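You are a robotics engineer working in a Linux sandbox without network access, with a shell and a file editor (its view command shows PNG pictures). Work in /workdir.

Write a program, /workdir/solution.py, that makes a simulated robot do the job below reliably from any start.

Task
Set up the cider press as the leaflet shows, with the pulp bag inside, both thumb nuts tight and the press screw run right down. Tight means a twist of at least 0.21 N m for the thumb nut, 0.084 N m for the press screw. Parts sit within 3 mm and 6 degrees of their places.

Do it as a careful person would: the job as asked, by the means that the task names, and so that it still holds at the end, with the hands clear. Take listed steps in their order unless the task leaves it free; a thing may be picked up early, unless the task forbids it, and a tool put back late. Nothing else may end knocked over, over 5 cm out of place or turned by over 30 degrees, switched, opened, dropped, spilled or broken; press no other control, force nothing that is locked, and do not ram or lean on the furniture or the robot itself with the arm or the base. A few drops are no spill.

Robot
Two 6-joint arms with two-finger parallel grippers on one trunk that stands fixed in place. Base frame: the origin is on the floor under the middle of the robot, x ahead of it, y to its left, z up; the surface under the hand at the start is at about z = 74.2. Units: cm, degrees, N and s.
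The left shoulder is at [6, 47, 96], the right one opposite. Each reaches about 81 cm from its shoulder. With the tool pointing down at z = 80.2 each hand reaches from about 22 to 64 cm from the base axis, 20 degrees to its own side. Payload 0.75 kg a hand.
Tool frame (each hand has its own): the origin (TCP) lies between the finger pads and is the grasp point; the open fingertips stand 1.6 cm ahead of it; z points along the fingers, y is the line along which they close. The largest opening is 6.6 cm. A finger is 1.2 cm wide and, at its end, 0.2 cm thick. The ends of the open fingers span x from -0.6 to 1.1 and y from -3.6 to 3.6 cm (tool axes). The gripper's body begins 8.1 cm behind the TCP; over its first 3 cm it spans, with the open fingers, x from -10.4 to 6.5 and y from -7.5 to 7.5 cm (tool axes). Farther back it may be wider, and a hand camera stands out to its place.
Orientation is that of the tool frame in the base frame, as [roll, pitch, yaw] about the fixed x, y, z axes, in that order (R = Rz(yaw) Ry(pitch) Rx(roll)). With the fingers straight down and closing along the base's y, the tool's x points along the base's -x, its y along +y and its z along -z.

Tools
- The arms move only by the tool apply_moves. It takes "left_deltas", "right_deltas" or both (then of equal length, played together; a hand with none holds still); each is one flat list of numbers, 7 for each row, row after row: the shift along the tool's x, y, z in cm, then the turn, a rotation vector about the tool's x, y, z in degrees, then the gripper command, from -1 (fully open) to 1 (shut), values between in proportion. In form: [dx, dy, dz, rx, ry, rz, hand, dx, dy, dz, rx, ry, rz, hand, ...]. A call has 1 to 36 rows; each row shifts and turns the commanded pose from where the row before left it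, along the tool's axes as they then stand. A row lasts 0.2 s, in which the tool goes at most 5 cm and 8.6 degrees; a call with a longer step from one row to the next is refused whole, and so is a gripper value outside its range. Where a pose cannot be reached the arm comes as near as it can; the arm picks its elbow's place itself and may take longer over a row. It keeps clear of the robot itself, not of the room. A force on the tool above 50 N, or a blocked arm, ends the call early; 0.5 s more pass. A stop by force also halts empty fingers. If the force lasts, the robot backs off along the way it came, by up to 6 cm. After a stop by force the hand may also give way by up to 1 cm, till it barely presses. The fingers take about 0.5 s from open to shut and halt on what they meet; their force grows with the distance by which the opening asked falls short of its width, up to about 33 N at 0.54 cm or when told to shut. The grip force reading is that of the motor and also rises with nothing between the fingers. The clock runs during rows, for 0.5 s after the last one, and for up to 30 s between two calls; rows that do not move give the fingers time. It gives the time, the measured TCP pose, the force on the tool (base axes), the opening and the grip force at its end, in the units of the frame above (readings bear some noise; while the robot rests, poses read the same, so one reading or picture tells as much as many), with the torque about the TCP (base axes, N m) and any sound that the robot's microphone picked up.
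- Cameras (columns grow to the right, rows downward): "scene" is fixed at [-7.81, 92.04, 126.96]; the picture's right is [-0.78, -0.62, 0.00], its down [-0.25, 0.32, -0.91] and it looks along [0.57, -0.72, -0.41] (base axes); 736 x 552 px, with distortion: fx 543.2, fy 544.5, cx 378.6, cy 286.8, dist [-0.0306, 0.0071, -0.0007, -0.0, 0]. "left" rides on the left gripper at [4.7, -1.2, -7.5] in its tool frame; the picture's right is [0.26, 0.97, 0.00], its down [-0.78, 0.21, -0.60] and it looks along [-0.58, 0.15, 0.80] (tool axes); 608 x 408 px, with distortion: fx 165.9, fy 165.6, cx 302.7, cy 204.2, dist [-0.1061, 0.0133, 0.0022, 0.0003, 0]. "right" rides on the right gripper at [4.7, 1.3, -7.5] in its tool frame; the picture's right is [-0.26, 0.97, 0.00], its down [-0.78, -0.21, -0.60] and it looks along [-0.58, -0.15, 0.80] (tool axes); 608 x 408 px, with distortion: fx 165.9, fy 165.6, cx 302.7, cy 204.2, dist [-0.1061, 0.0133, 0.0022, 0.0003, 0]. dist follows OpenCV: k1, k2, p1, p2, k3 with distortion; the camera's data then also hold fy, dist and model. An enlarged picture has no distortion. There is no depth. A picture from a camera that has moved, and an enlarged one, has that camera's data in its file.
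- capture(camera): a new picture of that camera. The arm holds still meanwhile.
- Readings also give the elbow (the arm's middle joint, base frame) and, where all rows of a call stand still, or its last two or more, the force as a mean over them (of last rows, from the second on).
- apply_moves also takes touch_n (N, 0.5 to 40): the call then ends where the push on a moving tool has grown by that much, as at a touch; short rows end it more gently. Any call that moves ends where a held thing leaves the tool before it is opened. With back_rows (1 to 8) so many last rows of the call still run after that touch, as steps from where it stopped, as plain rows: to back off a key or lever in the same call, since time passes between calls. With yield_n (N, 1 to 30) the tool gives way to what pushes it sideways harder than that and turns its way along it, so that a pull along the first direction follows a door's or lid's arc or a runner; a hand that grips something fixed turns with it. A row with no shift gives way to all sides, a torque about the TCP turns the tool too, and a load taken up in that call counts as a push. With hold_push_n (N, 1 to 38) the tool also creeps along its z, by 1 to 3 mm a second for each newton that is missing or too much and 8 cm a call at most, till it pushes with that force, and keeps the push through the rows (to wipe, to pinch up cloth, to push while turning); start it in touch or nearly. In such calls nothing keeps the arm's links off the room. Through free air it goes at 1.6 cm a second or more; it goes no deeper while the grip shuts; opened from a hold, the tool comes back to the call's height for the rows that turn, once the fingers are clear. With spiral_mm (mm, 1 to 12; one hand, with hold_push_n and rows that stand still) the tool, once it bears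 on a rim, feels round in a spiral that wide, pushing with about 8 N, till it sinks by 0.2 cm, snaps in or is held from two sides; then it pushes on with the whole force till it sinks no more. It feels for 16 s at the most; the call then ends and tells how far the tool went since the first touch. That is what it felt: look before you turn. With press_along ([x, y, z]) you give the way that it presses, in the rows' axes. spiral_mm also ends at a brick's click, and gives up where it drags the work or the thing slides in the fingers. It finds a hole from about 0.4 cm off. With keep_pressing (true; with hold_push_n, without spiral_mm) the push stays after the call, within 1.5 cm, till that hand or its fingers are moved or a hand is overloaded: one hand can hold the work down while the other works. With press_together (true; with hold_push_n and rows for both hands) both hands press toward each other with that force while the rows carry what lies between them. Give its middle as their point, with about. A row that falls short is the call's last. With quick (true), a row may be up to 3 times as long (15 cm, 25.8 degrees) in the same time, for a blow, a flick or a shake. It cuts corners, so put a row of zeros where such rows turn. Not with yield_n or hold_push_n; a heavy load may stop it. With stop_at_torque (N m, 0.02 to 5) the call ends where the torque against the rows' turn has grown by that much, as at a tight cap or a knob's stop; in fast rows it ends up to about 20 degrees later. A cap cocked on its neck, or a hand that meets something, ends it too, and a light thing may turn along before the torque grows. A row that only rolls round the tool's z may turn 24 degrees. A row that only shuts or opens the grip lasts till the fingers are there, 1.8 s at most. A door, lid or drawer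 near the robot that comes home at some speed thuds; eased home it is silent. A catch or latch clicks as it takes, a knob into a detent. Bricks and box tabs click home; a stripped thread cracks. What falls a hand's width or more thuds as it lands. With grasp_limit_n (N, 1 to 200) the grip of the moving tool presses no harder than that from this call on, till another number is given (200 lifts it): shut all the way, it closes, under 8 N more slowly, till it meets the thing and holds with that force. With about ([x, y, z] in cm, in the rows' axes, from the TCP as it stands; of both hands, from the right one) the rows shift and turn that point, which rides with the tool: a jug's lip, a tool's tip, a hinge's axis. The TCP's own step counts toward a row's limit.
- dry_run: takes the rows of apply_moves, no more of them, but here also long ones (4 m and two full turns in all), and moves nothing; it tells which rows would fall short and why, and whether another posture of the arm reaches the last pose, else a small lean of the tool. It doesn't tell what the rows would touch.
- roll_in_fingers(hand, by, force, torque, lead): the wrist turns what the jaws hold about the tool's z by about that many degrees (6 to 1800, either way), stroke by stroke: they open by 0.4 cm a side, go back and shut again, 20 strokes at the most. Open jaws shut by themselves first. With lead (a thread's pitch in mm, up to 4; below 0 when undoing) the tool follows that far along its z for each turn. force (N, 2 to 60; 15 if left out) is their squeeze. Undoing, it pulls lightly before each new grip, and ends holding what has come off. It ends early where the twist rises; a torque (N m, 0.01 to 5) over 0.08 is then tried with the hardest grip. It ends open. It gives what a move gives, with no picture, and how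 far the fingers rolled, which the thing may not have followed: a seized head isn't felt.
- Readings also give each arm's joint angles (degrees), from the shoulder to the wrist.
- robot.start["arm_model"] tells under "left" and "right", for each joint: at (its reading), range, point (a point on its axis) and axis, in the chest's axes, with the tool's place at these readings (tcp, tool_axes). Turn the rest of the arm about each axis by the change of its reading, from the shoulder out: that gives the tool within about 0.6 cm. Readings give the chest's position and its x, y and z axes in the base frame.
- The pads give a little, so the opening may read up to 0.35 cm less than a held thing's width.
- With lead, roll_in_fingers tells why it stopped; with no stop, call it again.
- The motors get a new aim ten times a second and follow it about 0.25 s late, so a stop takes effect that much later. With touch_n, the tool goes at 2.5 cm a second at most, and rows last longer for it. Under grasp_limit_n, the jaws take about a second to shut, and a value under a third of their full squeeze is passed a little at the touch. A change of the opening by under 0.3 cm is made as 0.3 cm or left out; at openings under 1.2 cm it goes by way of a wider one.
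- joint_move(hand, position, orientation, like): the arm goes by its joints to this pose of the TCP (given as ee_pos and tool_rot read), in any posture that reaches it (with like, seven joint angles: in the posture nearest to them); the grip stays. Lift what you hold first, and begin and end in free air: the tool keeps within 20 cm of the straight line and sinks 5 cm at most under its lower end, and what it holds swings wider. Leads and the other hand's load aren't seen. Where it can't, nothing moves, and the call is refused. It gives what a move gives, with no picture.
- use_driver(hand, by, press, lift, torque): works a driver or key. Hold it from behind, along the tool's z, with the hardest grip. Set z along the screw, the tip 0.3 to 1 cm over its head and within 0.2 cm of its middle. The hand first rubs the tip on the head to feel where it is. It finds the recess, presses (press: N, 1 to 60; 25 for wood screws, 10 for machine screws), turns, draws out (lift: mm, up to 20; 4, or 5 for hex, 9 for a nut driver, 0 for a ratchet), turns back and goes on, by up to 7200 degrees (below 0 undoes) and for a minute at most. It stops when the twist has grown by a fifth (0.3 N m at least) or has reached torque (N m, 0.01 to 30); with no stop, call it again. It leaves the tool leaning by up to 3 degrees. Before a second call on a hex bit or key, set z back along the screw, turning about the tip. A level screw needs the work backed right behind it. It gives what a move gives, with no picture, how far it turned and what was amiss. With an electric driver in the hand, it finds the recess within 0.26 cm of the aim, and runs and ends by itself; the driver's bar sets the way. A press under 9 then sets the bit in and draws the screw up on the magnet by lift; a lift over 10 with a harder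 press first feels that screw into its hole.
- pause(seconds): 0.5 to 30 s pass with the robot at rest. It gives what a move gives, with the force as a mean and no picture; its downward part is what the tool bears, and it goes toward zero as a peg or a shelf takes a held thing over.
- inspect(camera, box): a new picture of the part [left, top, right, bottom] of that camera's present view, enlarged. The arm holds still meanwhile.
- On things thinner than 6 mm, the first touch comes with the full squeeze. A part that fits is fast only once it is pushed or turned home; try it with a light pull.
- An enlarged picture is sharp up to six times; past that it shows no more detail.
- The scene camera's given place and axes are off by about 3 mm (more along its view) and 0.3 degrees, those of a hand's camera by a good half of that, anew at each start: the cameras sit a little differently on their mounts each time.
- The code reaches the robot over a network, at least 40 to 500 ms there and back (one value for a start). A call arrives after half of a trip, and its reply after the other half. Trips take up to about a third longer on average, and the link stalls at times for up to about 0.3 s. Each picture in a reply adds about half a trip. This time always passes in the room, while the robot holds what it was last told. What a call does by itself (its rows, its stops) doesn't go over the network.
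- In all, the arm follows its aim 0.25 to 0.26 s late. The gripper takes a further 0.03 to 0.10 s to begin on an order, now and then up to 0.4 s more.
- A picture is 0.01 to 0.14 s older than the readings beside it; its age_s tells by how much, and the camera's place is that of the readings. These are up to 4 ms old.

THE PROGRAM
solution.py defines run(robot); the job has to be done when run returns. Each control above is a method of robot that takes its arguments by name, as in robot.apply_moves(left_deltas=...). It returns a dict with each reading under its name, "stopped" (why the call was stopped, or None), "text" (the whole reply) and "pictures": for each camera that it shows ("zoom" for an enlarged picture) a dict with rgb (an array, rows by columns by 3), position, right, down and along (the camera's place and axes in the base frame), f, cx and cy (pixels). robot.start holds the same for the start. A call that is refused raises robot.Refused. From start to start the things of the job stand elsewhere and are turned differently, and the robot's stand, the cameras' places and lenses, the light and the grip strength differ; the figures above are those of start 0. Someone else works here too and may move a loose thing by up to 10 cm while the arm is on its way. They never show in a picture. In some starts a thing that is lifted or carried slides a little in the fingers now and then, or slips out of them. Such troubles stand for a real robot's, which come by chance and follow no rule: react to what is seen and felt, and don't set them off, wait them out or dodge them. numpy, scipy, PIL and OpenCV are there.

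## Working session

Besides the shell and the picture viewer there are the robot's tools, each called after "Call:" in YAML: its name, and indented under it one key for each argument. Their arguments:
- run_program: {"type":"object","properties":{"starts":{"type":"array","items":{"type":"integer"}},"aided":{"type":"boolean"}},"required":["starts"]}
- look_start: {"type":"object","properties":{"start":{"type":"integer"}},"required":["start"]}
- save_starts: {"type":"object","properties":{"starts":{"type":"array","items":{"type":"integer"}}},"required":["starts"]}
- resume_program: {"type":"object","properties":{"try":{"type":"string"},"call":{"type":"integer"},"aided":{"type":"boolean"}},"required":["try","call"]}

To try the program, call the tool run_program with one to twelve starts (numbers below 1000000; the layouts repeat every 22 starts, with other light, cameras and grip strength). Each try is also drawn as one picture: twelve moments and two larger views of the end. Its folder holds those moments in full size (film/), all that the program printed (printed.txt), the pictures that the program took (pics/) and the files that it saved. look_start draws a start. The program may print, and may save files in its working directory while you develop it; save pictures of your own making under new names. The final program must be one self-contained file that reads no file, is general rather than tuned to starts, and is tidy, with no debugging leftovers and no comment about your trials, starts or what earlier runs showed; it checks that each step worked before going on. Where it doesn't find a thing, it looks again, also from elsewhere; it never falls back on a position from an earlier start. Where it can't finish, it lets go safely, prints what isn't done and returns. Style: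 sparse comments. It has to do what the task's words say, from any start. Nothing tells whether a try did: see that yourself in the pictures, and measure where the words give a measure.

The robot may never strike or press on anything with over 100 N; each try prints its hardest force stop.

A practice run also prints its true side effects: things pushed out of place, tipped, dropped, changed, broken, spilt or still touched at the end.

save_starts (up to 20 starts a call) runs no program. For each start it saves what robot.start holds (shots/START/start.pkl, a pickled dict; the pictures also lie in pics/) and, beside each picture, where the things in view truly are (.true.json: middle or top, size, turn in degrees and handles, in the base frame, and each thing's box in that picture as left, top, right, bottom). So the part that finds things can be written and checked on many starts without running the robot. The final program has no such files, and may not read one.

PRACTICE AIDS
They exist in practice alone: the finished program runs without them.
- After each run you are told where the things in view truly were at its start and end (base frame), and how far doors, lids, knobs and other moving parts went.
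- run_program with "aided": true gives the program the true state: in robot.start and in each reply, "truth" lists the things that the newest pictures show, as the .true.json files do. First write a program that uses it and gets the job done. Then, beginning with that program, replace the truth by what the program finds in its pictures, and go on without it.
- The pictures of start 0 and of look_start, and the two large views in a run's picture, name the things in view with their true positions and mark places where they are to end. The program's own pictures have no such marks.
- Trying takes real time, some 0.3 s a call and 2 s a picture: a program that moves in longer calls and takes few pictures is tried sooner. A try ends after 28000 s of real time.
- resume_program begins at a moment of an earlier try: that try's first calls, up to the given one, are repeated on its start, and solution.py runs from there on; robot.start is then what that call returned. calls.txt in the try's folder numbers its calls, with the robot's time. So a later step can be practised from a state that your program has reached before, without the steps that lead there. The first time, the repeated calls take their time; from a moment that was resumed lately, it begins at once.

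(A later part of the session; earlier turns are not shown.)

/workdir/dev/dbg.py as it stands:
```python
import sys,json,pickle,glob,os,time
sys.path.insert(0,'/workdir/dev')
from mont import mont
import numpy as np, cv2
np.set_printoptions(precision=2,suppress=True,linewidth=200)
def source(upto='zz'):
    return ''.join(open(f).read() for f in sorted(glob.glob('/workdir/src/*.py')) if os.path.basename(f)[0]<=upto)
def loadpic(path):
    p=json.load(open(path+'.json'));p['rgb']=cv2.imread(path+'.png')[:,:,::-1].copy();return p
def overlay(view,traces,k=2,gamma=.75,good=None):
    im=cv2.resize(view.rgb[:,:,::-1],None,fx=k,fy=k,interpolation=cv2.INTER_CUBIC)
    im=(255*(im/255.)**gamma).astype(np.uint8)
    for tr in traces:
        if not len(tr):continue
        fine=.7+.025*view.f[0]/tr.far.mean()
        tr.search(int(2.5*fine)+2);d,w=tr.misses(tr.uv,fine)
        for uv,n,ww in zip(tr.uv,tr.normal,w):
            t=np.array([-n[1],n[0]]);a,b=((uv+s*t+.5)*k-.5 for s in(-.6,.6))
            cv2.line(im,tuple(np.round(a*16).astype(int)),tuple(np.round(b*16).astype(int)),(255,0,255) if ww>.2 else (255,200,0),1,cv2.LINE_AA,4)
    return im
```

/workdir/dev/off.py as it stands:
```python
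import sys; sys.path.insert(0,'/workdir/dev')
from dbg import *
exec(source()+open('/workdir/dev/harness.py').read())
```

```bash
cd /workdir && cat src/e_belief.py src/g_find.py
```

```text
# ---------------------------------------------------------------- what is known

def twists(R, p):
    """Twists about the origin for shifts along the columns of R and turns about them through p."""
    return np.block([[R, np.cross(p, R.T).T * RAD], [np.zeros((3, 3)), R]])


class Belief:
    """A Kalman filter over the arms' errors, the table's height, the kit's scale and the parts' poses."""

    def __init__(self, table):
        self.x, self.P = np.array([table, 1.0]), np.diag([0.8, 0.04]) ** 2
        self.parts, self.arms = [], []

    table = property(lambda self: self.x[0])
    scale = property(lambda self: self.x[1])
    known = property(lambda self: [part for part in self.parts if part.known and getattr(part.parent, "known", True)])

    def grow(self, sigma):
        slot = slice(len(self.x), len(self.x) + len(sigma))
        self.x, self.P = np.pad(self.x, (0, len(sigma))), np.pad(self.P, (0, len(sigma)))
        self.fade(slot, 0, sigma)
        return slot

    def fade(self, slot, keep, sigma):
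        self.x[slot] *= keep
        self.P[slot] *= keep
        self.P[:, slot] *= keep
        self.P[slot, slot] += np.diag(np.square(sigma)) * (1 - keep ** 2)

    def placed(self, arm):
        others = [other for other in self.arms if other is not arm]
        return ([(part.solids, part.pose(), self.scale) for part in self.known]
                + [(arm.jaws() + BODY[:1], arm.pose(), 1)] + [(other.jaws() + BODY, other.pose(), 1) for other in others])

    def trace(self, arm, view, parts):
        view.T = arm.camera()
        placed = self.placed(arm)
        traces = {part: Trace(view, placed, self.known.index(part)) for part in parts}
        return {part: trace for part, trace in traces.items() if len(trace) >= 8}

    def slopes(self, arm, part, trace):
        """The trace's pixels, their slopes in a shift, a turn and the scale, and those seven's in the state."""
        T = part.pose()
        P = at(T, trace.p * self.scale)
        uv, J = trace.view.slopes(P)
        middle = P.mean(0)
        spin = np.cross((P - middle)[:, None], J) * RAD
        growth = J @ (P - T[:3, 3])[:, :, None] / self.scale
        G = twists(np.eye(3), -middle) @ (part.twist() - arm.camera_twist())
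        return uv, np.concatenate([J, spin, growth], 2), np.r_[G, np.eye(1, len(self.x), 1)]

    def solve(self, prior, terms):
        G = np.concatenate([G for G, _, _ in terms])
        H = block_diag(*[H for _, H, _ in terms])
        b = np.concatenate([b for _, _, b in terms])
        gain = self.P @ G.T @ np.linalg.inv(np.eye(len(G)) + H @ G @ self.P @ G.T)
        self.x = prior + gain @ (b + H @ G @ (self.x - prior))
        return self.P - gain @ H @ G @ self.P

    def align(self, arm, view, traces, prior):
        """Shifts each part bodily onto its edges; gives the pixels that its points may still be off."""
        terms, left = [], 1.0
        for part, trace in traces.items():
            _, J, G = self.slopes(arm, part, trace)
            C, mean = G @ self.P @ G.T, J.mean(0)
            rest = np.sqrt(np.einsum("nij,jk,nik->", J - mean, C, J - mean) / len(J) / 2)
            found = trace.best_shift(mean @ C @ mean.T, int(np.clip(0.7 * rest, 1, 6)))
            terms.append((G, mean.T @ mean, mean.T @ found))
            left = max(left, rest)
        self.solve(prior, terms)
        return min(left, 8)

    def term(self, arm, part, trace, sigma):
        uv, J, G = self.slopes(arm, part, trace)
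        miss, merit = trace.misses(uv, sigma)
        A = np.einsum("ni,nij->nj", trace.normal, J)
        _, line, count = np.unique(trace.line, return_inverse=True, return_counts=True)
        noise = 0.3 ** 2 + (0.012 * trace.view.f[0] / trace.far) ** 2
        weight = merit / noise / (1 + count[line] / 4)
        H, b = A.T @ (A * weight[:, None]), A.T @ (miss * weight)
        sight = unit(at(part.pose(), trace.p.mean(0)) - trace.view.T[:3, 3])
        floor = block_diag(0.02 ** 2 * np.eye(3) + 0.12 ** 2 * np.outer(sight, sight), 0.25 ** 2 * np.eye(3), 0.002 ** 2)
        limit = np.linalg.inv(np.eye(7) + H @ floor)
        return G, limit @ H, limit @ b

    def observe(self, arm, view, parts, needed=0.4):
        """Fits the parts to the picture; gives for each the share of its edges that were found."""
        prior, shares = self.x.copy(), dict.fromkeys(parts, 0.0)
        traces = self.trace(arm, view, parts)
        if not traces:
            return shares
        fine = 0.7 + 0.025 * view.f[0] / min(trace.far.mean() for trace in traces.values())
        rough = max(self.align(arm, view, traces, prior), 1.5 * fine)
        for sigmas in ([rough] * 2 + [np.sqrt(rough * fine)] * 3, [1.3 * fine] * 2 + [fine] * 2):
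            traces = self.trace(arm, view, parts)
            for trace in traces.values():
                trace.search(int(2.5 * sigmas[0]) + 2)
            for sigma in sigmas if traces else ():
                view.T = arm.camera()
                P = self.solve(prior, [self.term(arm, part, trace, sigma) for part, trace in traces.items()])
        view.T = arm.camera()
        for part, trace in traces.items():
            shares[part] = trace.share(view.project(at(part.pose(), trace.p * self.scale)), fine)
        found = [part for part in traces if shares[part] >= needed]
        if found and len(found) == len(traces):
            self.P = (P + P.T) / 2
            return shares
        self.x = prior
        return {**shares, **self.observe(arm, view, found, needed)}

    def closeness(self, arm, view, part):
        """How exactly the part's outline lies on edges."""
        for trace in self.trace(arm, view, [part]).values():
            trace.search(6)
            return trace.misses(trace.uv, 1.2)[1].mean()
        return 0.0

    def best_fit(self, arm, view, parts, slot, guesses, enough=0.85):
        """Fits the parts from several changes to the slot, or to its last angle, and keeps the best fit of the first."""
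        x, P = self.x, self.P
        best = (0, dict.fromkeys(parts, 0.0), x, P)
        for guess in guesses:
            self.x, self.P = x.copy(), P.copy()
            self.x[slot][-np.size(guess):] += guess
            shares = self.observe(arm, view, parts)
            rating = shares[parts[0]] + 3 * self.closeness(arm, view, parts[0]) if shares[parts[0]] >= 0.4 else 0
            if rating > best[0] or not np.any(guess):
                best = (rating, shares, self.x, self.P)
            if best[1][parts[0]] > enough:
                break
        _, shares, self.x, self.P = best
        return shares


class Part:
    """A thing whose pose is held against its parent: a hand, another part or, for None, the table."""

    def __init__(self, belief, name, solids, level=0.0, period=0, two_ended=False, heavy=False):
        self.belief, self.name, self.solids = belief, name, solids
        self.level, self.period, self.two_ended, self.heavy = level, period, two_ended, heavy
        self.points = cloud(solids)
        self.slot = belief.grow(np.zeros(6))
        self.parent, self.start, self.known = None, np.eye(4), False
        belief.parts.append(self)

    def put(self, parent, T, sigma):
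        self.parent, self.start, self.known = parent, T, True
        self.belief.fade(self.slot, 0, np.zeros(6))
        self.doubt(sigma)

    def doubt(self, sigma):
        """Widens the pose's spread; in a hand, the part turns about the fingers."""
        A = twists(np.eye(3), -self.start[:3, 3] * (self.parent in self.belief.arms))
        self.belief.P[self.slot, self.slot] += A @ np.diag(np.square(sigma)) @ A.T

    def rests(self):
        return [self.sized(rest) for rest in RESTS.get(self.name, [np.eye(4)])]

    def resting(self, T):
        return any(np.allclose(T[2], rest[2], atol=0.01) for rest in self.rests())

    def likes(self, step=0):
        """Turns that leave the part looking the same, or turns about its axis by this step."""
        ends = [np.eye(4)] + [self.sized(lying(180, height=self.level))] * self.two_ended
        return [end @ frame(rz(a)) for end in ends for a in range(0, 360, step or self.period or 20)]

    def relabel(self, like):
        self.start = self.local() @ like
        self.belief.x[self.slot] = 0

    def local(self):
        return nudge(self.start, self.belief.x[self.slot])

    def ground(self):
        return shift(z=self.belief.table) if self.parent is None else self.parent.pose()

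    def pose(self):
        return self.ground() @ self.local()

    def twist(self):
        if self.parent is None:
            J = np.zeros((6, len(self.belief.x)))
            J[2, 0] = 1
        else:
            J = self.parent.twist()
        J[:, self.slot] = twists(self.ground()[:3, :3], self.pose()[:3, 3])
        return J

    def sized(self, T):
        return frame(T[:3, :3], T[:3, 3] * self.belief.scale)

    def point(self, x=0.0, y=0.0, z=0.0):
        return at(self.pose(), np.array([x, y, z]) * self.belief.scale)

    def body(self, T=None):
        return at(self.pose() if T is None else T, self.points * self.belief.scale)

    def distance(self, P, T=None):
        local = at(inv(self.pose() if T is None else T), P) / self.belief.scale
        box = np.maximum(local - self.points.max(0), self.points.min(0) - local).max(1)
        near = local[box < 5]
        return self.belief.scale * (min(solid.distance(near).min() for solid in self.solids) if len(near) else box.min())


# ---------------------------------------------------------------- finding things

# Mean and spread of log brightness, log red/green and log green/blue, against the table's colour.
COLOURS = {NOTHING: ([-0.1, 0, 0], [0.3, 0.025, 0.05]), DARK: ([-1.4, -0.38, 0.13], [0.6, 0.13, 0.1]),
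           RED: ([-0.75, 0.65, 0.05], [0.4, 0.2, 0.2]), WOOD: ([-0.7, 0.19, 0.3], [0.4, 0.08, 0.13]),
           CLOTH: ([-0.3, 0.05, 0.2], [0.25, 0.05, 0.1]), RACK: ([-1.4, 0.21, 0.14], [0.5, 0.08, 0.13]),
           BRASS: ([-0.5, 0.19, 0.85], [0.45, 0.12, 0.35]), STEEL: ([-0.25, -0.06, -0.09], [0.45, 0.05, 0.07]),
           UNKNOWN: ([-1, 0, 0], [1.2, 0.3, 0.3])}
BENCH = np.array([[18.0, -60.0], [82.0, 68.0]])


def cells(P):
    """Where points lie on a chart of the table, 1 cm a cell."""
    return tuple(np.moveaxis(np.clip(np.round(P[..., :2]).astype(int) + [0, 70], 0, [99, 149]), -1, 0))


class Sight:
    """A view with what fills it: the open table, known things or the hands."""

    def __init__(self, arm, view):
        self.view, self.table, self.q, self.placed = view, arm.belief.table, arm.q, arm.belief.placed(arm)
        grid = np.mgrid[2:view.size[1]:5, 2:view.size[0]:5][::-1].transpose(1, 2, 0)
        uv = grid.reshape(-1, 2)
        self.rays, self.open = view.rays(uv), np.ones(grid.shape[:2], np.float32)
        self.cover(self.placed)
        ground = view.on_level(uv, self.table)[:, :2]
        bare = (self.open.ravel() > 0) & np.all((ground > BENCH[0] + 8) & (ground < BENCH[1] - 8), 1)
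        self.soft = cv2.blur(view.rgb, (3, 3))
        rgb = self.soft[uv[:, 1], uv[:, 0]][bare if bare.sum() > 50 else slice(None)] + 4.0
        rgb = rgb[rgb.sum(1) >= 0.7 * np.percentile(rgb.sum(1), 80)]
        burnt, self.white = rgb.max(1) > 254, np.median(rgb, 0)
        if 20 < (~burnt).sum() < burnt.sum():
            self.white = unit(np.median(rgb[~burnt], 0)) * norm(self.white) * (0.85 + 0.3 * burnt.mean())

    def cover(self, placed):
        self.open *= first_hit(placed, self.view.T[:3, 3], self.rays)[2].reshape(self.open.shape) < 0

    def open_at(self, P, uv):
        ahead = (P - self.view.T[:3, 3]) @ self.view.T[:3, 2] > 8
        return ahead & (self.view.sample(self.open, (uv - 2) / 5) > 0.99)

    def table_votes(self, P):
        """1 where these points look like the bare table, -1 where they don't, 0 where they aren't seen."""
        uv = self.view.project(P)
        light = self.view.sample(self.soft, uv).sum(-1) > 0.55 * self.white.sum()
        return self.open_at(P, uv) * np.where(light, 1, -1)

    def evidence(self, uv):
        """For each material, how likely it is that these pixels show it."""
        r, g, b = np.moveaxis(np.log((self.view.sample(self.soft, uv) + 4.0) / self.white), -1, 0)
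        colour = np.stack([(r + g + b) / 3, r - g, g - b], -1).astype(np.float32)
        odds = {material: (1 + (((colour - np.float32(mean)) / np.float32(spread)) ** 2).sum(-1) / 6) ** -4.5 / np.prod(spread)
                for material, (mean, spread) in COLOURS.items()}
        total = sum(odds.values())
        return {material: np.float32(o / total) for material, o in odds.items()}

    def odds(self, materials):
        """Half-size maps of how far the known things are and, from -1 to 1, of each material against theirs."""
        uv = np.mgrid[0:self.view.size[1]:2, 0:self.view.size[0]:2][::-1].transpose(1, 2, 0)
        far, known, _ = (a.reshape(uv.shape[:2]) for a in first_hit(self.placed, self.view.T[:3, 3], self.view.rays(uv)))
        evidence = self.evidence(uv)
        rival = evidence[UNKNOWN] + sum(e * (known == m) for m, e in evidence.items())
        return np.float32(np.dstack([np.minimum(far, 200)] + [(evidence[m] - rival) / (evidence[m] + rival) for m in materials]))

    def likeness(self, arm, parts):
        """How well the colours agree with the parts standing where they are believed to."""
        uv = self.view.project(np.concatenate([part.body() for part in parts]))
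        uv = uv[self.view.inside(uv)]
        if len(uv) < 10:
            return 0.0
        _, material, owner = first_hit(arm.belief.placed(arm), self.view.T[:3, 3], self.view.rays(uv))
        evidence, own = self.evidence(uv), np.isin(owner, [arm.belief.known.index(part) for part in parts])
        hits = [evidence[m][own & (material == m)] for m in set(material[own]) & set(COLOURS) - {UNKNOWN}]
        return float(np.concatenate(hits).mean()) if hits else 0.0

    def candidates(self, part, zone, count=3):
        """The best poses for the part, by its outline and colours in the picture redrawn from above."""
        scale = part.belief.scale
        z, density = self.table + part.level * scale, 3.0
        rest = part.rests()[0]
        size = np.linalg.norm(part.body(rest)[:, :2], axis=1).max() + 1.5
        xs, ys = (np.arange(zone[0][k] - size, zone[1][k] + size, 1 / density) for k in (0, 1))
        P = np.stack([*np.meshgrid(xs, ys), np.full((len(ys), len(xs)), z)], -1)
        uv = self.view.project(P)
        clear = np.float32(self.open_at(P, uv))
        chart = View(dict(rgb=self.view.sample(self.view.rgb, uv), f=400 * density, cx=len(xs) // 2, cy=len(ys) // 2,
                          right=[1, 0, 0], down=[0, 1, 0], along=UP, position=[0, 0, -400]))
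        evidence = {m: e * clear for m, e in self.evidence(uv).items()}
        clear = cv2.erode(clear, np.ones((3, 3)))
        edges, faces = self.template(part, rest, size)
        reach = int(size * density) + 1
        best, best_yaw = np.zeros((2, len(ys) - 2 * reach, len(xs) - 2 * reach), np.float32)
        for yaw in np.arange(0, (part.period or 1) if rest[2, 2] > 0.9 else 360, min(90 / size, 10)):
            R = rz(yaw)[:2, :2]
            marks = [(p, chart.edge_map(round((way + yaw) / 22.5), sign, 1, clear), 1 / len(edges)) for p, way, sign in edges]
            score = np.zeros_like(best)
            for p, image, weight in marks + [(p, evidence[material], weight) for p, material, weight in faces]:
                u, v = np.round(R @ p * density).astype(int) + reach
                score += np.float32(weight) * image[v:v + best.shape[0], u:u + best.shape[1]]
            best_yaw[score > best], best = yaw, np.maximum(score, best)
        found = []
        for _ in range(count):
            _, score, _, (u, v) = cv2.minMaxLoc(best)
            found.append((score, frame(rz(best_yaw[v, u]), [xs[u + reach], ys[v + reach], 0]) @ rest))
            cv2.circle(best, (u, v), int(0.6 * size * density), 0, -1)
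        return found

    @staticmethod
    def template(part, rest, size):
        """Edges (place, direction, sign) and faces (place, material, weight) of the part seen from above."""
        scale = part.belief.scale
        placed, eye = [(part.solids, rest, scale)], np.array([0, 0, 400.0])
        above = View(dict(rgb=np.zeros((300, 300, 3), np.uint8), f=3200, cx=150, cy=150,
                          right=[1, 0, 0], down=[0, -1, 0], along=-UP, position=eye))
        trace = Trace(above, placed, 0, 3)
        P = at(rest, trace.p * scale)
        level = np.flatnonzero(np.abs(P[:, 2] - part.level * scale) < 1.5)
        edges = [(P[i, :2], -heading(trace.normal[i]), int(trace.sign[i])) for i in level[::len(level) // 60 + 1]]
        P = np.random.default_rng(0).uniform(-size, size, (3000, 3)) * [1, 1, 0]
        P = P[np.linalg.norm(P, axis=1) < size]
        far, material, owner = first_hit(placed, eye, (P - eye) / 400)
        on = np.flatnonzero(np.isin(material, list(COLOURS)) & (np.abs(400 - far - part.level * scale) < 3.5))[:60]
        away = np.linalg.norm(P[:, None] - P[owner >= 0][:400], axis=2).min(1)
        around = np.flatnonzero((owner < 0) & (away > 0.8) & (away < 2.2))[:30]
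        main = np.bincount(material[on]).argmax()
        return edges, ([(P[i, :2], material[i], 1 / len(on)) for i in on]
                       + [(P[i, :2], main, -0.7 / len(around)) for i in around])


class Silhouettes:
    """Rates poses of a part by how much of its colours it covers, in several sights of a zone of the table."""

    def __init__(self, part, sights, top, zone, height, step):
        materials = list(dict.fromkeys(solid.material for solid in part.solids))
        points, self.normals, kinds = skin(part.solids, 130)
        self.part, self.middle, self.random = part, part.body(np.eye(4)).mean(0), np.random.default_rng(0)
        self.points, kinds = points * part.belief.scale - self.middle, np.equal.outer(kinds, materials)
        self.weights = 4 * kinds / (kinds.sum(0) + 1) ** 0.5 / (kinds.sum(0) ** 0.5).sum()
        self.maps = [(sight, sight.odds(materials)) for sight in sights]
        P = np.stack(np.meshgrid(*(np.arange(*ends, step) for ends in (*zone.T, (0.3, height))), indexing="ij"), -1)
        haze = sum(self.odds(sight, maps, P)[..., 0] for sight, maps in self.maps)
        haze[cv2.dilate(top, np.ones((5, 5)))[cells(P)] == 0] = -np.inf
        self.seeds = P.reshape(-1, 3)[np.argsort(haze, None)[-1500:]]

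    @staticmethod
    def odds(sight, maps, P):
        P = P + sight.table * UP
        seen = View.sample(maps, sight.view.project(P) / 2)
        return np.where(seen[..., :1] > np.linalg.norm(P - sight.view.T[:3, 3], axis=-1, keepdims=True), seen[..., 1:], -0.1)

    def scores(self, R, p):
        P, N, covered = self.points @ R.transpose(0, 2, 1) + p[:, None], self.normals @ R.transpose(0, 2, 1), 0
        for sight, maps in self.maps:
            back = sight.view.T[:3, 3] - sight.table * UP - P
            facing = np.maximum((N * back).sum(-1), 0) / np.linalg.norm(back, axis=-1)
            covered += (facing * (self.odds(sight, maps, P) * self.weights).sum(-1)).sum(1) / len(self.maps)
        low = P[..., 2].min(1)
        return covered + 0.5 * np.minimum(low + 0.3, 0) - 0.005 * low

    def score(self, T):
        return self.scores(T[None, :3, :3], at(T, [self.middle]))[0]

    def likely_poses(self, rest, leaning):
        """The two unlike poses that rate best: resting thus on the table, or leaning from that on anything."""
        part, random, free = self.part, self.random, np.array([1, 1, leaning, leaning, leaning, 1])
        R = (Rotation.from_rotvec(random.normal(0, 0.5 * leaning, (4000, 3)))
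             * Rotation.from_rotvec(random.uniform(0, 2 * np.pi, (4000, 1)) * UP)).as_matrix() @ rest[:3, :3]
        p = random.choice(self.seeds, 4000) - np.einsum("nij,nj->ni", R, random.choice(self.points[self.weights[:, 0] > 0], 4000))
        if not leaning:
            p[:, 2] = at(rest, self.middle)[2]
        best = self.scores(R, p)
        for size, kept in zip(*np.geomspace((1.2, 300), (0.12, 30), 50 + 80 * leaning).T):
            order = np.argsort(-best)[:int(kept)]
            R, p, best = R[order], p[order], best[order]
            d = random.normal(0, size, (len(p), 6)) * free * (random.random((len(p), 6)) < 0.6)
            turned, shifted = Rotation.from_rotvec(0.3 * d[:, 3:]).as_matrix() @ R, p + d[:, :3]
            new = self.scores(turned, shifted)
            R[new > best], p[new > best], best = turned[new > best], shifted[new > best], np.maximum(new, best)
        found = []
        for k in np.argsort(-best):
            T = frame(R[k], p[k] - R[k] @ self.middle)
            if len(found) < 2 and all(max(part.distance([P], E) for P in part.body(T)[::3]) > 0.4 for _, E in found):
                found.append((best[k], T))
        return found

    def guesses(self):
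        """Poses over the table for a part that may have fallen; the likeliest first."""
        found = sorted((c for how in product(self.part.rests(), (0, 1)) for c in self.likely_poses(*how)), key=lambda c: -c[0])
        log("guesses", [round(float(s), 2) for s, _ in found])
        return [T for score, T in found if score > max(0.6 * found[0][0], 0)]
```

```bash
cd /workdir && cat dev/build.py dev/regall.sh; cat dev/reg.py; cat dev/harness.py
```

```text
import sys; sys.path.insert(0,'/workdir/dev')
from dbg import source
s=source()
if len(sys.argv)>1: s+=open('/workdir/dev/harness.py').read()+'\n'+open(sys.argv[1]).read()
open('/workdir/solution.py','w').write(s); compile(s,'solution.py','exec')
#!/bin/bash
cd /workdir; export OMP_NUM_THREADS=1 OPENBLAS_NUM_THREADS=1
grep "${2:-.}" dev/regset.txt > tmp/rs; split -n r/2 tmp/rs tmp/rs_
python3 dev/reg.py $(cat tmp/rs_aa) > tmp/ra.txt 2>&1 &
python3 dev/reg.py $(cat tmp/rs_ab) > tmp/rb.txt 2>&1; wait
sort tmp/ra.txt tmp/rb.txt | sed 's/  */ /g; s/\[ /[/g; s/ \]/]/g; s/, / /g; s/\([ \[-]\)0\./\1./g' > tmp/$1.txt; cat tmp/$1.txt
import sys; sys.path.insert(0,'/workdir/dev')
import off
from off import *
import glob
quiet = '-v' not in sys.argv
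L=[]
_l=off.log
off.log=lambda *a: (L.append(a), quiet or _l(*a))
for f in [a for a in sys.argv[1:] if a!='-v']:
    L.clear(); t=time.process_time()
    try:
        if '/tr_' in f:
            J,arm,part,T,sights,truth=load(f); v=sights[0].view
            middle=np.r_[v.on_level([v.size/2],J.table+2)[0]]
            hints=[moved(T,J.table*UP)]
        else: J,arm,part,sights,middle,hints,truth=load(f)
    except Exception as e: print(f,'unloadable',e); continue
    Rec.truth=truth
    for p in J.belief.parts: p.heavy=p.name=='bag'
    J.identify(arm,part,sights,middle,hints)
    s=[a for a in L if a[0]=='search']; sc=sorted([round(float(a[1]),2) for a in L if a[0]=='score'])[::-1]
    def te(p):
        P = np.concatenate([at(s.T, s.points) for s in p.solids]); c = p.point(*(P.min(0) + P.max(0)) / 2); ts = tru(p.name)
        if not ts: return None
        t = min(ts, key=lambda t: norm(t[0] - c)); return c - t[0] - (p.name=='base')*0.79*J.scale*bearing(t[1]+90), t[2]
    e,b=te(part),te(J.base)
    tr=[a for a in L if a[0]=='trial']; S=[a for a in L if a[0]=='score']
    k=[i for i,a in enumerate(S) if a[1]==s[0][2]]
    print(f[5:].replace('_start','s').replace('/tr_',':').replace('/id_',':')[:-4], *([sc[:2], 'sh', tr[k[0]][4][0][1:], 'fill %.2f'%S[k[0]][2], 'z %.1f'%(part.body()[:,2].min()-J.table), part.pose()[2,:3].round(2), *([(e[0]-(b[0] if b else 0)).round(1), 'tilt %s/%.0f'%(e[1],angle(part.pose()[:3,2],UP))] if e else [])] if part.known else ['NOT FOUND', sc[:2]]), '%.0fs'%(time.process_time()-t),flush=True)


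# ================================================================ DEV HARNESS
import sys, os, pickle, time, io
sys.path.insert(0, '/workdir/dev')
import dbg
cv2.setNumThreads(1)
np.set_printoptions(precision=2, suppress=True, linewidth=200)
class _P(pickle.Pickler):
    def persistent_id(s, o):
        if isinstance(o, type) and globals().get(o.__name__) is o and o.__module__ == View.__module__: return ('c', o.__name__)
        if isinstance(o, Rec) or getattr(o, 'is_robot', False) is True: return ('r', '')
class _U(pickle.Unpickler):
    robot = None
    def persistent_load(s, p): return globals()[p[1]] if p[0] == 'c' else s.robot
def dump(o, path):
    with open(path, 'wb') as f: _P(f).dump(o)
def load(path, robot=None):
    u = _U(open(path, 'rb')); u.robot = robot; return u.load()
_vi = View.__init__
def _vinit(s, picture): _vi(s, picture); s.pic = picture
def _vset(s, st): _vinit(s, st[0]); s.__dict__.update(st[1])
View.__init__ = _vinit; View.__setstate__ = _vset
View.__getstate__ = lambda s: (s.pic, {k: v for k, v in s.__dict__.items() if k not in ('pic', 'rgb', 'smooth', 'gx', 'gy', 'maps')})
class Rec:
    n = 0; t = 0; truth = None; stage = ''
    def __init__(s, robot): s.r = robot; s.start = robot.start; s.Refused = robot.Refused; s.log = open('replies.txt', 'w'); s.t0 = time.time()
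    def __getattr__(s, name):
        def f(**k):
            Rec.n += 1
            try: r = getattr(s.r, name)(**k)
            except s.Refused as e: print('REFUSED', Rec.n, name, e); raise
            Rec.t = r.get('time', Rec.t); Rec.truth = r.get('truth', Rec.truth); Rec.last = r
            notes = [l for l in r['text'].split('\n') if l and not l.startswith(('stops so far', 'time', 'left_', 'right_', 'chest', 'left joints', 'right joints', 'truth', 'picture', 'Picture'))] if name not in ('capture', 'inspect') else []
            if notes: log('  !', name, ' | '.join(notes)[:400])
            return r
        return f
_logf = None
def log(*a):
    global _logf
    if _logf is None: _logf = open('log.txt', 'w') if os.getcwd().startswith('/workdir/runs') else sys.stdout
    if a[0] == 'tight way': a = (*a, why2(sys._getframe(1).f_locals))
    if a[0] == 'MISHAP':
        import traceback
        a = ('MISHAP', repr(a[1]), '>'.join('%s:%d' % (x.name, x.lineno) for x in traceback.extract_tb(a[1].__traceback__)[1:]), why(a[1]))
        if SAVE: dump(sys._getframe(1).f_locals['self'], 'mh_%04d.pkl' % Rec.n)
    print('#%d t%.0f' % (Rec.n, Rec.t), *a, file=_logf, flush=True)
_obs = Belief.observe; _depth = [0]; SAVE = os.getcwd().startswith('/workdir/runs'); _k = [0]
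def _observe(s, arm, view, parts, *a, **k):
    if _depth[0] or not parts: return _obs(s, arm, view, parts, *a, **k)
    _k[0] += 1; tag = 'ob/%04d_%03d' % (Rec.n, _k[0])
    if SAVE: os.makedirs('ob', exist_ok=True); dump((s, arm, view, parts, a, k), tag + '.pkl')
    pre = {p: inv(arm.pose()) @ p.pose() for p in parts}; R = arm.pose()[:3, :3]
    _depth[0] += 1
    try: r = _obs(s, arm, view, parts, *a, **k)
    finally: _depth[0] -= 1
    def d(p):
        g = gap(pre[p], inv(arm.pose()) @ p.pose()); return np.r_[R @ g[:3], R @ g[3:]]
    log('  ob', _k[0], arm.side[0], 'f%d' % view.f[0], *['%s %.2f %s%s' % (p.name, r[p], d(p), terr(p)) for p in parts])
    if SAVE:
        im = dbg.overlay(view, s.trace(arm, view, parts).values(), 1.5)
        cv2.putText(im, ' '.join('%s %.2f' % (p.name, r[p]) for p in parts), (4, 18), 0, .6, (0, 0, 255), 2); cv2.imwrite(tag + '.jpg', im)
    return r
Belief.observe = _observe
_fol = Arm.follow; MOVES = []
def _follow(s, path, free=True, **o):
    q0, c0, w0 = s.q.copy(), s.command.copy(), s.way.copy()
    plan = DROPS.get(Rec.stage)
    if plan and s.load() and s.grip == 1 and free and norm(gap(s.pose(), s.pose(path[-1]))[:3]) > 2.9:
        plan[0] -= 1
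        if plan[0] <= 0:
            _fol(s, path[:max(1, int(len(path) * (1 + plan.pop(0))))]); part = s.load()[0]
            log('INJECT', part.name, part.body().mean(0) - s.belief.table * UP)
            s.fingers(min(s.held + 2, 6.6)); s.fingers(0); return 'still held'
    r = _fol(s, path, free, **o)
    e = gap(s.pose(path[-1]), s.pose())
    log('mv', s.side[0], len(path), s.pose()[:3, 3], 'err', e[:3], 'dq', path[-1] - q0, 'qerr', s.q - path[-1], 'F', s.force.round(0), r or '')
    if SAVE:
        with open('moves.pkl', 'ab') as f: pickle.dump(dict(side=s.side, q0=q0, c0=c0, w0=w0, path=np.array(path), q=s.q, way=s.way, play=s.play, free=free, F=s.force), f)
    return r
Arm.follow = _follow
def terr(p):
    P = np.concatenate([at(s.T, s.points) for s in p.solids]); c = p.point(*(P.min(0) + P.max(0)) / 2); ts = tru(p.name)
    if not ts: return ''
    t = min(ts, key=lambda t: norm(t[0] - c)); m = t[0]
    if p.name == 'base': m = m + 0.79 * p.belief.scale * bearing(t[1] + 90)
    return ' TE%s tilt %s/%.0f' % (c - m, t[2], angle(p.pose()[:3, 2], UP)) if norm(m - c) < 12 else ''
def tru(name):
    return [(np.array(t['centre']), t['yaw'], t['tilt']) for t in Rec.truth or [] if name in t['name']]
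NAMES = ['cal', 'kit', 'tow'] + ['s%d' % k for k in range(10)] + ['hoop', 'bag', 'plate', 'beam', 'nut0', 'nut1', 'screw', 'end']
SKIP, LAST, DROPS = (), 'end', {}
def _identify(s, arm, part, sights, middle, hints=(), _g=Bench.identify):
    if SAVE: dump((s, arm, part, sights, middle, hints, Rec.truth), 'id_%04d_%s.pkl' % (Rec.n, part.name))
    r = _g(s, arm, part, sights, middle, hints); log('found', part.name, part.known and terr(part)); return r
Bench.identify = _identify
def _survey(s, _g=Bench.survey):
    r = _g(s)
    if SAVE and s.surveys > 1: dump((s, r, Rec.truth), 'sv_%04d.pkl' % Rec.n)
    return r
Bench.survey = _survey
def _trial(s, arm, part, T, sights, _t=Bench.trial):
    _depth[0] += 1
    try: r = _t(s, arm, part, T, sights)
    finally: _depth[0] -= 1
    log('     trial', terr(part)); return r
Bench.trial = _trial
def run(robot):
    fresh = robot.start['time'] < 0.01; robot = Rec(robot); first = 0
    if fresh: J = Job(robot)
    else:
        f, *rest = open('/workdir/dev/resume.txt').read().split(); J = load(f, robot); J.__class__ = Job
        _, n, stage = os.path.basename(f)[:-4].split('_'); Rec.n = int(n)
        first = NAMES.index(rest[0]) if rest else NAMES.index(stage) + 1
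        if 'PATCH' in globals(): PATCH(J)
    for name, step in list(zip(NAMES, J.steps()))[first:NAMES.index(LAST) + 1]:
        if name in SKIP: continue
        Rec.stage = name
        ok = J.persist(*step[1:], **({'tries': TRIES} if 'TRIES' in globals() else {}))
        log('STAGE', name, ok, 'cpu %.0f' % time.process_time()); dump(J, 'cp_%04d_%s.pkl' % (Rec.n, name if ok else 'fail'))
        if not ok:
            print('FAILED', name)
            if not DROPS or name in NAMES[:3] or not J.persist(J.free_hands, tries=1): break
def why(e):
    tb = e.__traceback__
    while tb.tb_next: tb = tb.tb_next
    L = tb.tb_frame.f_locals
    return why2(L) if tb.tb_frame.f_code.co_name == 'travel' else ''
def why2(L):
    J, arm = L['self'], L['arm']
    def who(T):
        P = at(T, arm.shape()); c = min([(t.distance(P), getattr(t, 'name', 'arm')) for t in J.belief.parts + [J.other(arm)] if getattr(t, 'known', 1) and getattr(t, 'parent', 0) is not arm], key=lambda c: c[0])
        return '%s %s %.1f/%.1f room %.0f' % (T[:3, 3].round(0), c[1], c[0], J.clearance(arm, T), arm.spare(T))
    s = 'best %.1f\n start %s %s\n end %s %s' % (L['best'][0], who(L['ends'][0][0]), arm.q.round(0), who(L['T']), arm.joints_for(L['T']).round(0))
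    if L['best'][1]: s += '\n mid ' + who(min(map(arm.pose, L['best'][1]), key=lambda T: J.clearance(arm, T))) + ' minroom %.0f' % min(map(arm.room, L['best'][1]))
    return s.replace('\n', ';')
```

```bash
cd /workdir && cat dev/ed.py && cat src/f_arm.py
```

```text
def sub(f,*pairs):
    f='/workdir/src/'+f+'.py' if '/' not in f else f
    s=open(f).read()
    for a,b in pairs:
        assert s.count(a)==1,(f,s.count(a),a)
        s=s.replace(a,b)
    open(f,'w').write(s)
def span(f,a,b,new):
    f='/workdir/src/'+f+'.py' if '/' not in f else f
    s=open(f).read();i=s.index(a);j=s.index(b,i+1) if b else len(s)
    open(f,'w').write(s[:i]+new+s[j:])


# ---------------------------------------------------------------- arms

class Arm:
    """Joints, as read: waist, shoulder, elbow, forearm, wrist, roll. Poses are true ones, as far as known."""

    OFFSETS = [1.0, 0.7, 0.8, 2.5, 2.5, 5.0]
    FLEX = [0.04, 0.08, 0.08, 0.12, 0.16, 0.2]
    MOUNT = [0.17] * 3 + [0.2] * 3
    FOOT = [0.35] * 3 + [0.4, 0.4, 0]
    PLAY = np.array([0.2, 0.75, 0.45, 0.15, 0.25, 0.18])
    SAG = np.array([0, -0.45, 0.05, 0, 0, 0])
    GIVE = np.array([0.6, 0.12, 0.24, 0.6, 0.47, 0])

    def __init__(self, robot, belief, side):
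        self.robot, self.belief, self.side = robot, belief, side
        model = robot.start["arm_model"][side]
        self.limits = np.delete(model["range"], 2, 0)
        shoulder, elbow, wrist = (np.array(model["point"][k]) for k in (1, 3, 5))
        self.shoulder = shoulder + robot.start["chest position"]
        self.links = norm(elbow - shoulder), norm(wrist - elbow), norm(model["tcp"] - wrist)
        self.bend = model["at"][3] - angle(elbow - shoulder, wrist - elbow)
        self.offsets, self.flex, self.mount, self.foot = map(belief.grow, (self.OFFSETS, self.FLEX, self.MOUNT, self.FOOT))
        self.play = self.PLAY
        self.read(robot.start)
        self.command, self.way, self.grip, self.held = self.q + self.SAG, np.zeros(6), -1.0, 0.0
        self.wide = View(robot.start["pictures"][side])
        self.lens = inv(self.fk(self.q)) @ self.wide.T
        self.senses = np.sign((np.delete(model["axis"], 2, 0) * self.chain(self.q)[2]).sum(1))
        belief.arms.append(self)

    def chain(self, q):
        upper = rz(q[0]) @ turn([0, q[1] + self.bend, 0])
        fore = upper @ turn([0, q[2] - self.bend, 0]) @ rz(q[3])
        R = fore @ turn([0, q[4], 0]) @ rz(q[5])
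        elbow = self.shoulder + self.links[0] * upper[:, 2]
        wrist = elbow + self.links[1] * fore[:, 2]
        return (frame(R, wrist + self.links[2] * R[:, 2]), np.array([self.shoulder] * 2 + [elbow] + [wrist] * 3),
                np.array([UP, upper[:, 1], upper[:, 1], fore[:, 2], fore[:, 1], R[:, 2]]))

    def fk(self, q):
        return self.chain(q)[0]

    def ik(self, T, flipped):
        a, b, c = self.links
        w = T[:3, 3] - c * T[:3, 2] - self.shoulder
        fold = np.arccos(np.clip((w @ w - a * a - b * b) / (2 * a * b), -1, 1))
        lean = angle(w, UP) - np.arctan2(b * np.sin(fold), a + b * np.cos(fold)) / RAD
        R = (rz(heading(w)) @ turn([0, lean + fold / RAD, 0])).T @ T[:3, :3]
        sign = -1 if flipped else 1
        return np.array([heading(w), lean - self.bend, fold / RAD + self.bend,
                         heading(sign * R[:, 2]), sign * angle(R[:, 2], UP), heading(sign * R[2] * [-1, 1, 0])])

    def error(self):
        return self.belief.x[self.offsets] + self.belief.x[self.flex]

    def seat(self):
        return nudge(shift(*self.shoulder), self.belief.x[self.foot]) @ shift(*-self.shoulder)

    def joints_for(self, T, like=None):
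        """Joint angles in the posture of like, as far as the joints go, or else in the posture that leaves more room."""
        def solution(flipped):
            return wrap(self.ik(inv(self.seat()) @ T, flipped) - self.error())

        if like is not None:
            return np.clip(like + wrap(solution(like[4] < 0) - like), *(self.limits + [2.5, -2.5]).T)
        return max(map(solution, (False, True)), key=lambda q: min(self.room(q) - 10 * (q[4] < 0), 20) + 6 * (q[4] * self.q[4] > 0))

    def room(self, q, wrist=12):
        """Degrees to spare before a joint's end, the straight elbow or the straight wrist."""
        return min((q - self.limits[:, 0]).min(), (self.limits[:, 1] - q).min(), q[2] - self.bend - 16, abs(q[4]) - wrist)

    def pose(self, q=None):
        return self.seat() @ self.fk((self.q if q is None else q) + self.error())

    def twist(self):
        _, points, hinges = self.chain(self.q + self.error())
        J = np.zeros((6, len(self.belief.x)))
        J[:, self.offsets] = J[:, self.flex] = np.c_[np.cross(points, hinges) * RAD, hinges].T
        J[:, self.foot] = twists(np.eye(3), self.shoulder)
        return J

    def camera(self):
        return self.pose() @ nudge(self.lens, self.belief.x[self.mount])

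    def camera_twist(self):
        J = self.twist()
        J[:, self.mount] = twists(self.pose()[:3, :3], self.camera()[:3, 3])
        return J

    def read(self, reply):
        side = self.side
        R = Rotation.from_euler("xyz", reply[side + "_tool_rot"], degrees=True).as_matrix()
        self.q = self.ik(frame(R, reply[side + "_ee_pos"]), reply[side + "_joint angles"][5] < 0)
        self.opening, self.force = reply[side + "_opening"], np.array(reply[side + "_wrist_force"])
        self.torque = -float(R[:, 2] @ reply[side + "_moment"])

    def call(self, control, **arguments):
        before = self.q
        reply = getattr(self.robot, control)(**arguments)
        for arm in self.belief.arms:
            arm.read(reply)
        self.belief.fade(self.flex, 0.99 * np.exp(-norm(self.q - before) / 60), self.FLEX)
        if reply["stopped"] or "out of reach" in reply["text"]:
            reply["stopped"] = reply["stopped"] or "out of reach"
            self.lose_command()
        for arm in self.belief.arms:
            for part in arm.load():
                if arm.grip > 0.99 and arm.opening < 0.6 * arm.held:
                    part.put(None, shift(z=-self.belief.table) @ part.pose(), np.zeros(6))
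                    part.known = False
                    raise Dropped(f"the {part.name} slipped from the {arm.side} hand")
        return reply

    def picture(self, points=None, margin=0.0):
        """A picture, enlarged around the points if there are any."""
        if points is None:
            shot = self.robot.capture(camera=self.side)["pictures"][self.side]
        else:
            self.wide.T = self.camera()
            uv, size = self.wide.project(points), self.wide.size
            low, high = np.clip(uv.min(0) - margin, 0, size), np.clip(uv.max(0) + margin, 0, size)
            half = size / 2 * np.clip(((high - low) / size).max(), 0.17, 1)
            middle = np.clip((low + high) / 2, half, size - half)
            box = [int(v) for v in np.r_[middle - half, middle + half]]
            shot = self.robot.inspect(camera=self.side, box=box)["pictures"]["zoom"]
        view = View(shot)
        self.q = self.ik(view.T @ inv(self.lens), self.q[4] < 0)
        view.T = self.camera()
        return view

    def rows(self, command):
        A, B = self.fk(self.command), self.fk(command)
        step = inv(A) @ B
        n = int(max(norm(step[:3, 3]) / 4.8, norm(turn_of(step[:3, :3])) / 8.3)) + 1
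        if n > 1:
            return [v for c in np.linspace(self.command, command, n + 1)[1:] for v in self.rows(c)]
        self.command = command
        return [float(v) for v in (*step[:3, 3], *turn_of(step[:3, :3]), self.grip)]

    def follow(self, path, free=True, **options):
        """Runs through joint angles, each command leading by the joint's friction."""
        for k in range(1, len(path)):
            if path[k][4] * path[0][4] < 0:
                return self.follow(path[:k]) or self.flip(path[k]) or self.follow(path[k:])
        rows, held, first = [], self.q.copy(), self.way.copy()
        for q in path:
            moves = np.abs(q - held) > np.where((q - held) * self.way > 0, 0, 0.06)
            way = np.where(moves, np.sign(q - held), self.way)
            turns = way != self.way
            if (self.play * turns).max() > 0.3 and norm(q - held) < 2:
                rows += self.rows(np.where(turns, held + self.SAG + 0.8 * way * self.play, self.command))
            self.way, held = way, np.where(moves, q, held)
            rows += self.rows(np.where(moves, q + self.SAG + way * self.play, self.command))
        start, reply = self.q, None
        for k in range(0, len(rows), 7 * 36):
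            reply = self.call("apply_moves", **{self.side + "_deltas": rows[k:k + 7 * 36]}, **options)
            if reply["stopped"]:
                return reply["stopped"]
        if free:
            travel = np.abs(self.q - start)
            over = np.clip((self.q - held) * self.way, -0.3, 0.3) * (first * self.way < 0) * (travel < 8)
            self.play = np.clip(self.play - 0.05 * over, 0.6 * self.PLAY, 1.7 * self.PLAY)
            lead = np.clip(self.command - self.q - self.SAG, -self.play, self.play)
            lead = np.where((self.q - start) * self.way > 0.3, self.way * self.play, lead)
            self.command = self.command + np.minimum(0.6 + travel / 20, 1) * (self.q + self.SAG + lead - self.command)
        return None

    def flip(self, q):
        """Bends the wrist the other way; rows cannot lead it through its straight position."""
        T, self.command = self.fk(q + self.SAG), q + self.SAG
        return self.call("joint_move", hand=self.side, position=T[:3, 3].tolist(), like=np.insert(q * self.senses, 2, 0).tolist(),
                         orientation=Rotation.from_matrix(T[:3, :3]).as_euler("xyz", degrees=True).tolist())["stopped"]

    def lose_command(self):
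        self.command, self.way = self.q + self.SAG, np.zeros(6)

    def eased(self, length):
        """Shares of a way that takes this many rows at full speed, with a soft start and end."""
        length *= 1 + 1.5 * any(part.heavy for part in self.load())
        n = int(np.ceil(length + min(2.5 * np.sqrt(length), 2.5)))
        speed = np.minimum(np.minimum(np.arange(1, n + 1) / 2, np.arange(n, 0, -1) / 3.5), 1)
        return np.cumsum(speed) / speed.sum()

    def line(self, T, speed=3.0, start=None):
        start = self.q if start is None else start
        A = self.pose(start)
        d = gap(A, T)
        return [self.joints_for(nudge(A, t * d), start) for t in self.eased(max(norm(d[:3]), norm(d[3:]) / 2, 1e-3) / speed)]

    def arc(self, q, start=None):
        start = self.q if start is None else start
        if start[4] * q[4] < 0:
            a, b = (start + np.clip((abs(start[4]) + side) / abs(q[4] - start[4]), 0, 1) * (q - start) for side in (-9, 9))
            return self.arc(a, start) + [b] + self.arc(q, b)
        poses = [self.fk(start + t * (q - start)) for t in np.linspace(0, 1, 6)]
        steps = np.array([gap(A, B) for A, B in zip(poses, poses[1:])])
        length = 5 * max(np.linalg.norm(steps[:, :3], axis=1).max() / 4, np.linalg.norm(steps[:, 3:], axis=1).max() / 7.5)
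        return [start + t * (q - start) for t in self.eased(max(length, 1e-3))]

    def glide(self, T, speed=3.0, **options):
        path = self.line(T, speed)
        if np.abs(np.diff([self.q] + path, axis=0)).max() > 60:
            raise Trouble(f"the {self.side} wrist cannot follow")
        return self.follow(path, **options)

    def pulling(self, T, force):
        """The joint angles to ask for so that the hand stands at T while it exerts this force."""
        q = self.joints_for(T)
        tool, points, hinges = self.chain(q)
        return q + self.GIVE * (np.cross(tool[:3, 3] - points, force) * hinges).sum(1) / 100

    def off(self, T):
        d = gap(self.pose(), T)
        return norm(d[:3]) + 0.1 * norm(d[3:])

    def fingers(self, opening, squeeze=200):
        self.grip = float(np.clip(1 - opening / 3.3, -1, 1))
        self.call("apply_moves", **{self.side + "_deltas": [0] * 6 + [self.grip]}, grasp_limit_n=squeeze)

    def roll(self, to, step=23.5, **options):
        """Turns the last joint alone; tells whether it was stopped."""
        by = to - self.command[5]
        n = int(abs(by) / step) + 1
        self.command, self.way[5] = np.r_[self.command[:5], to], np.sign(by)
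        rows = [0, 0, 0, 0, 0, float(by / n), self.grip] * n
        return bool(self.call("apply_moves", **{self.side + "_deltas": rows}, **options)["stopped"])

    def spare(self, T):
        return self.room(self.joints_for(T))

    def stretch(self, point):
        """Centimetres to spare with the hand straight down at this point."""
        return 0.962 * sum(self.links[:2]) - norm(point + self.links[2] * UP - self.shoulder)

    def within(self, T):
        """The pose, drawn toward the shoulder as far as it takes to reach it."""
        inward = unit(flat(self.shoulder - T[:3, 3]))
        for _ in range(25):
            if self.joints_for(T)[2] - self.bend > 20:
                break
            T = moved(T, inward)
        return T

    def aimed(self, point, tilt, swerve=0.0, roll=0.0):
        """The hand's axes for pointing down at a point, tilted away from the shoulder."""
        return rz(heading(point - self.shoulder) + swerve) @ turn([0, 180 - tilt, 0]) @ rz(swerve + roll)

    def lookout(self, point, distance, tilt=0.0, swerve=0.0, roll=0.0):
        """A pose within reach from which the camera sees the point along the fingers."""
        for more in range(0, 50, 5):
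            R = self.aimed(point, tilt + more, swerve, roll)
            T = frame(R, point - distance * R[:, 2] - R @ self.lens[:3, 3])
            if self.spare(T) > 5:
                break
        return self.within(T)

    def load(self):
        return [part for part in self.belief.known if part.parent is self]

    def jaws(self):
        return finger_solids(self.opening + 0.14 * (self.grip > 0.99))

    def shape(self, opening=None):
        """Points of the hand and, unless an opening is given, of what it holds; in its own frame."""
        spread = [0, (self.opening if opening is None else opening) / 2, 0]
        return np.concatenate([FINGER_CLOUD + spread, (FINGER_CLOUD + spread) * [1, -1, 1], BODY_CLOUD]
                              + [part.body(part.local()) for part in self.load() if opening is None])

    def distance(self, P):
        T, points, hinges = self.chain(self.q + self.error())
        P = at(inv(self.seat()), P)
        along = np.clip((P - points[2]) @ hinges[3], 0, self.links[1])
        forearm = np.linalg.norm(P - points[2] - along[:, None] * hinges[3], axis=1).min() - 4
        local = at(inv(T), P)
        return min(forearm, *(solid.distance(local).min() for solid in self.jaws() + BODY))
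```

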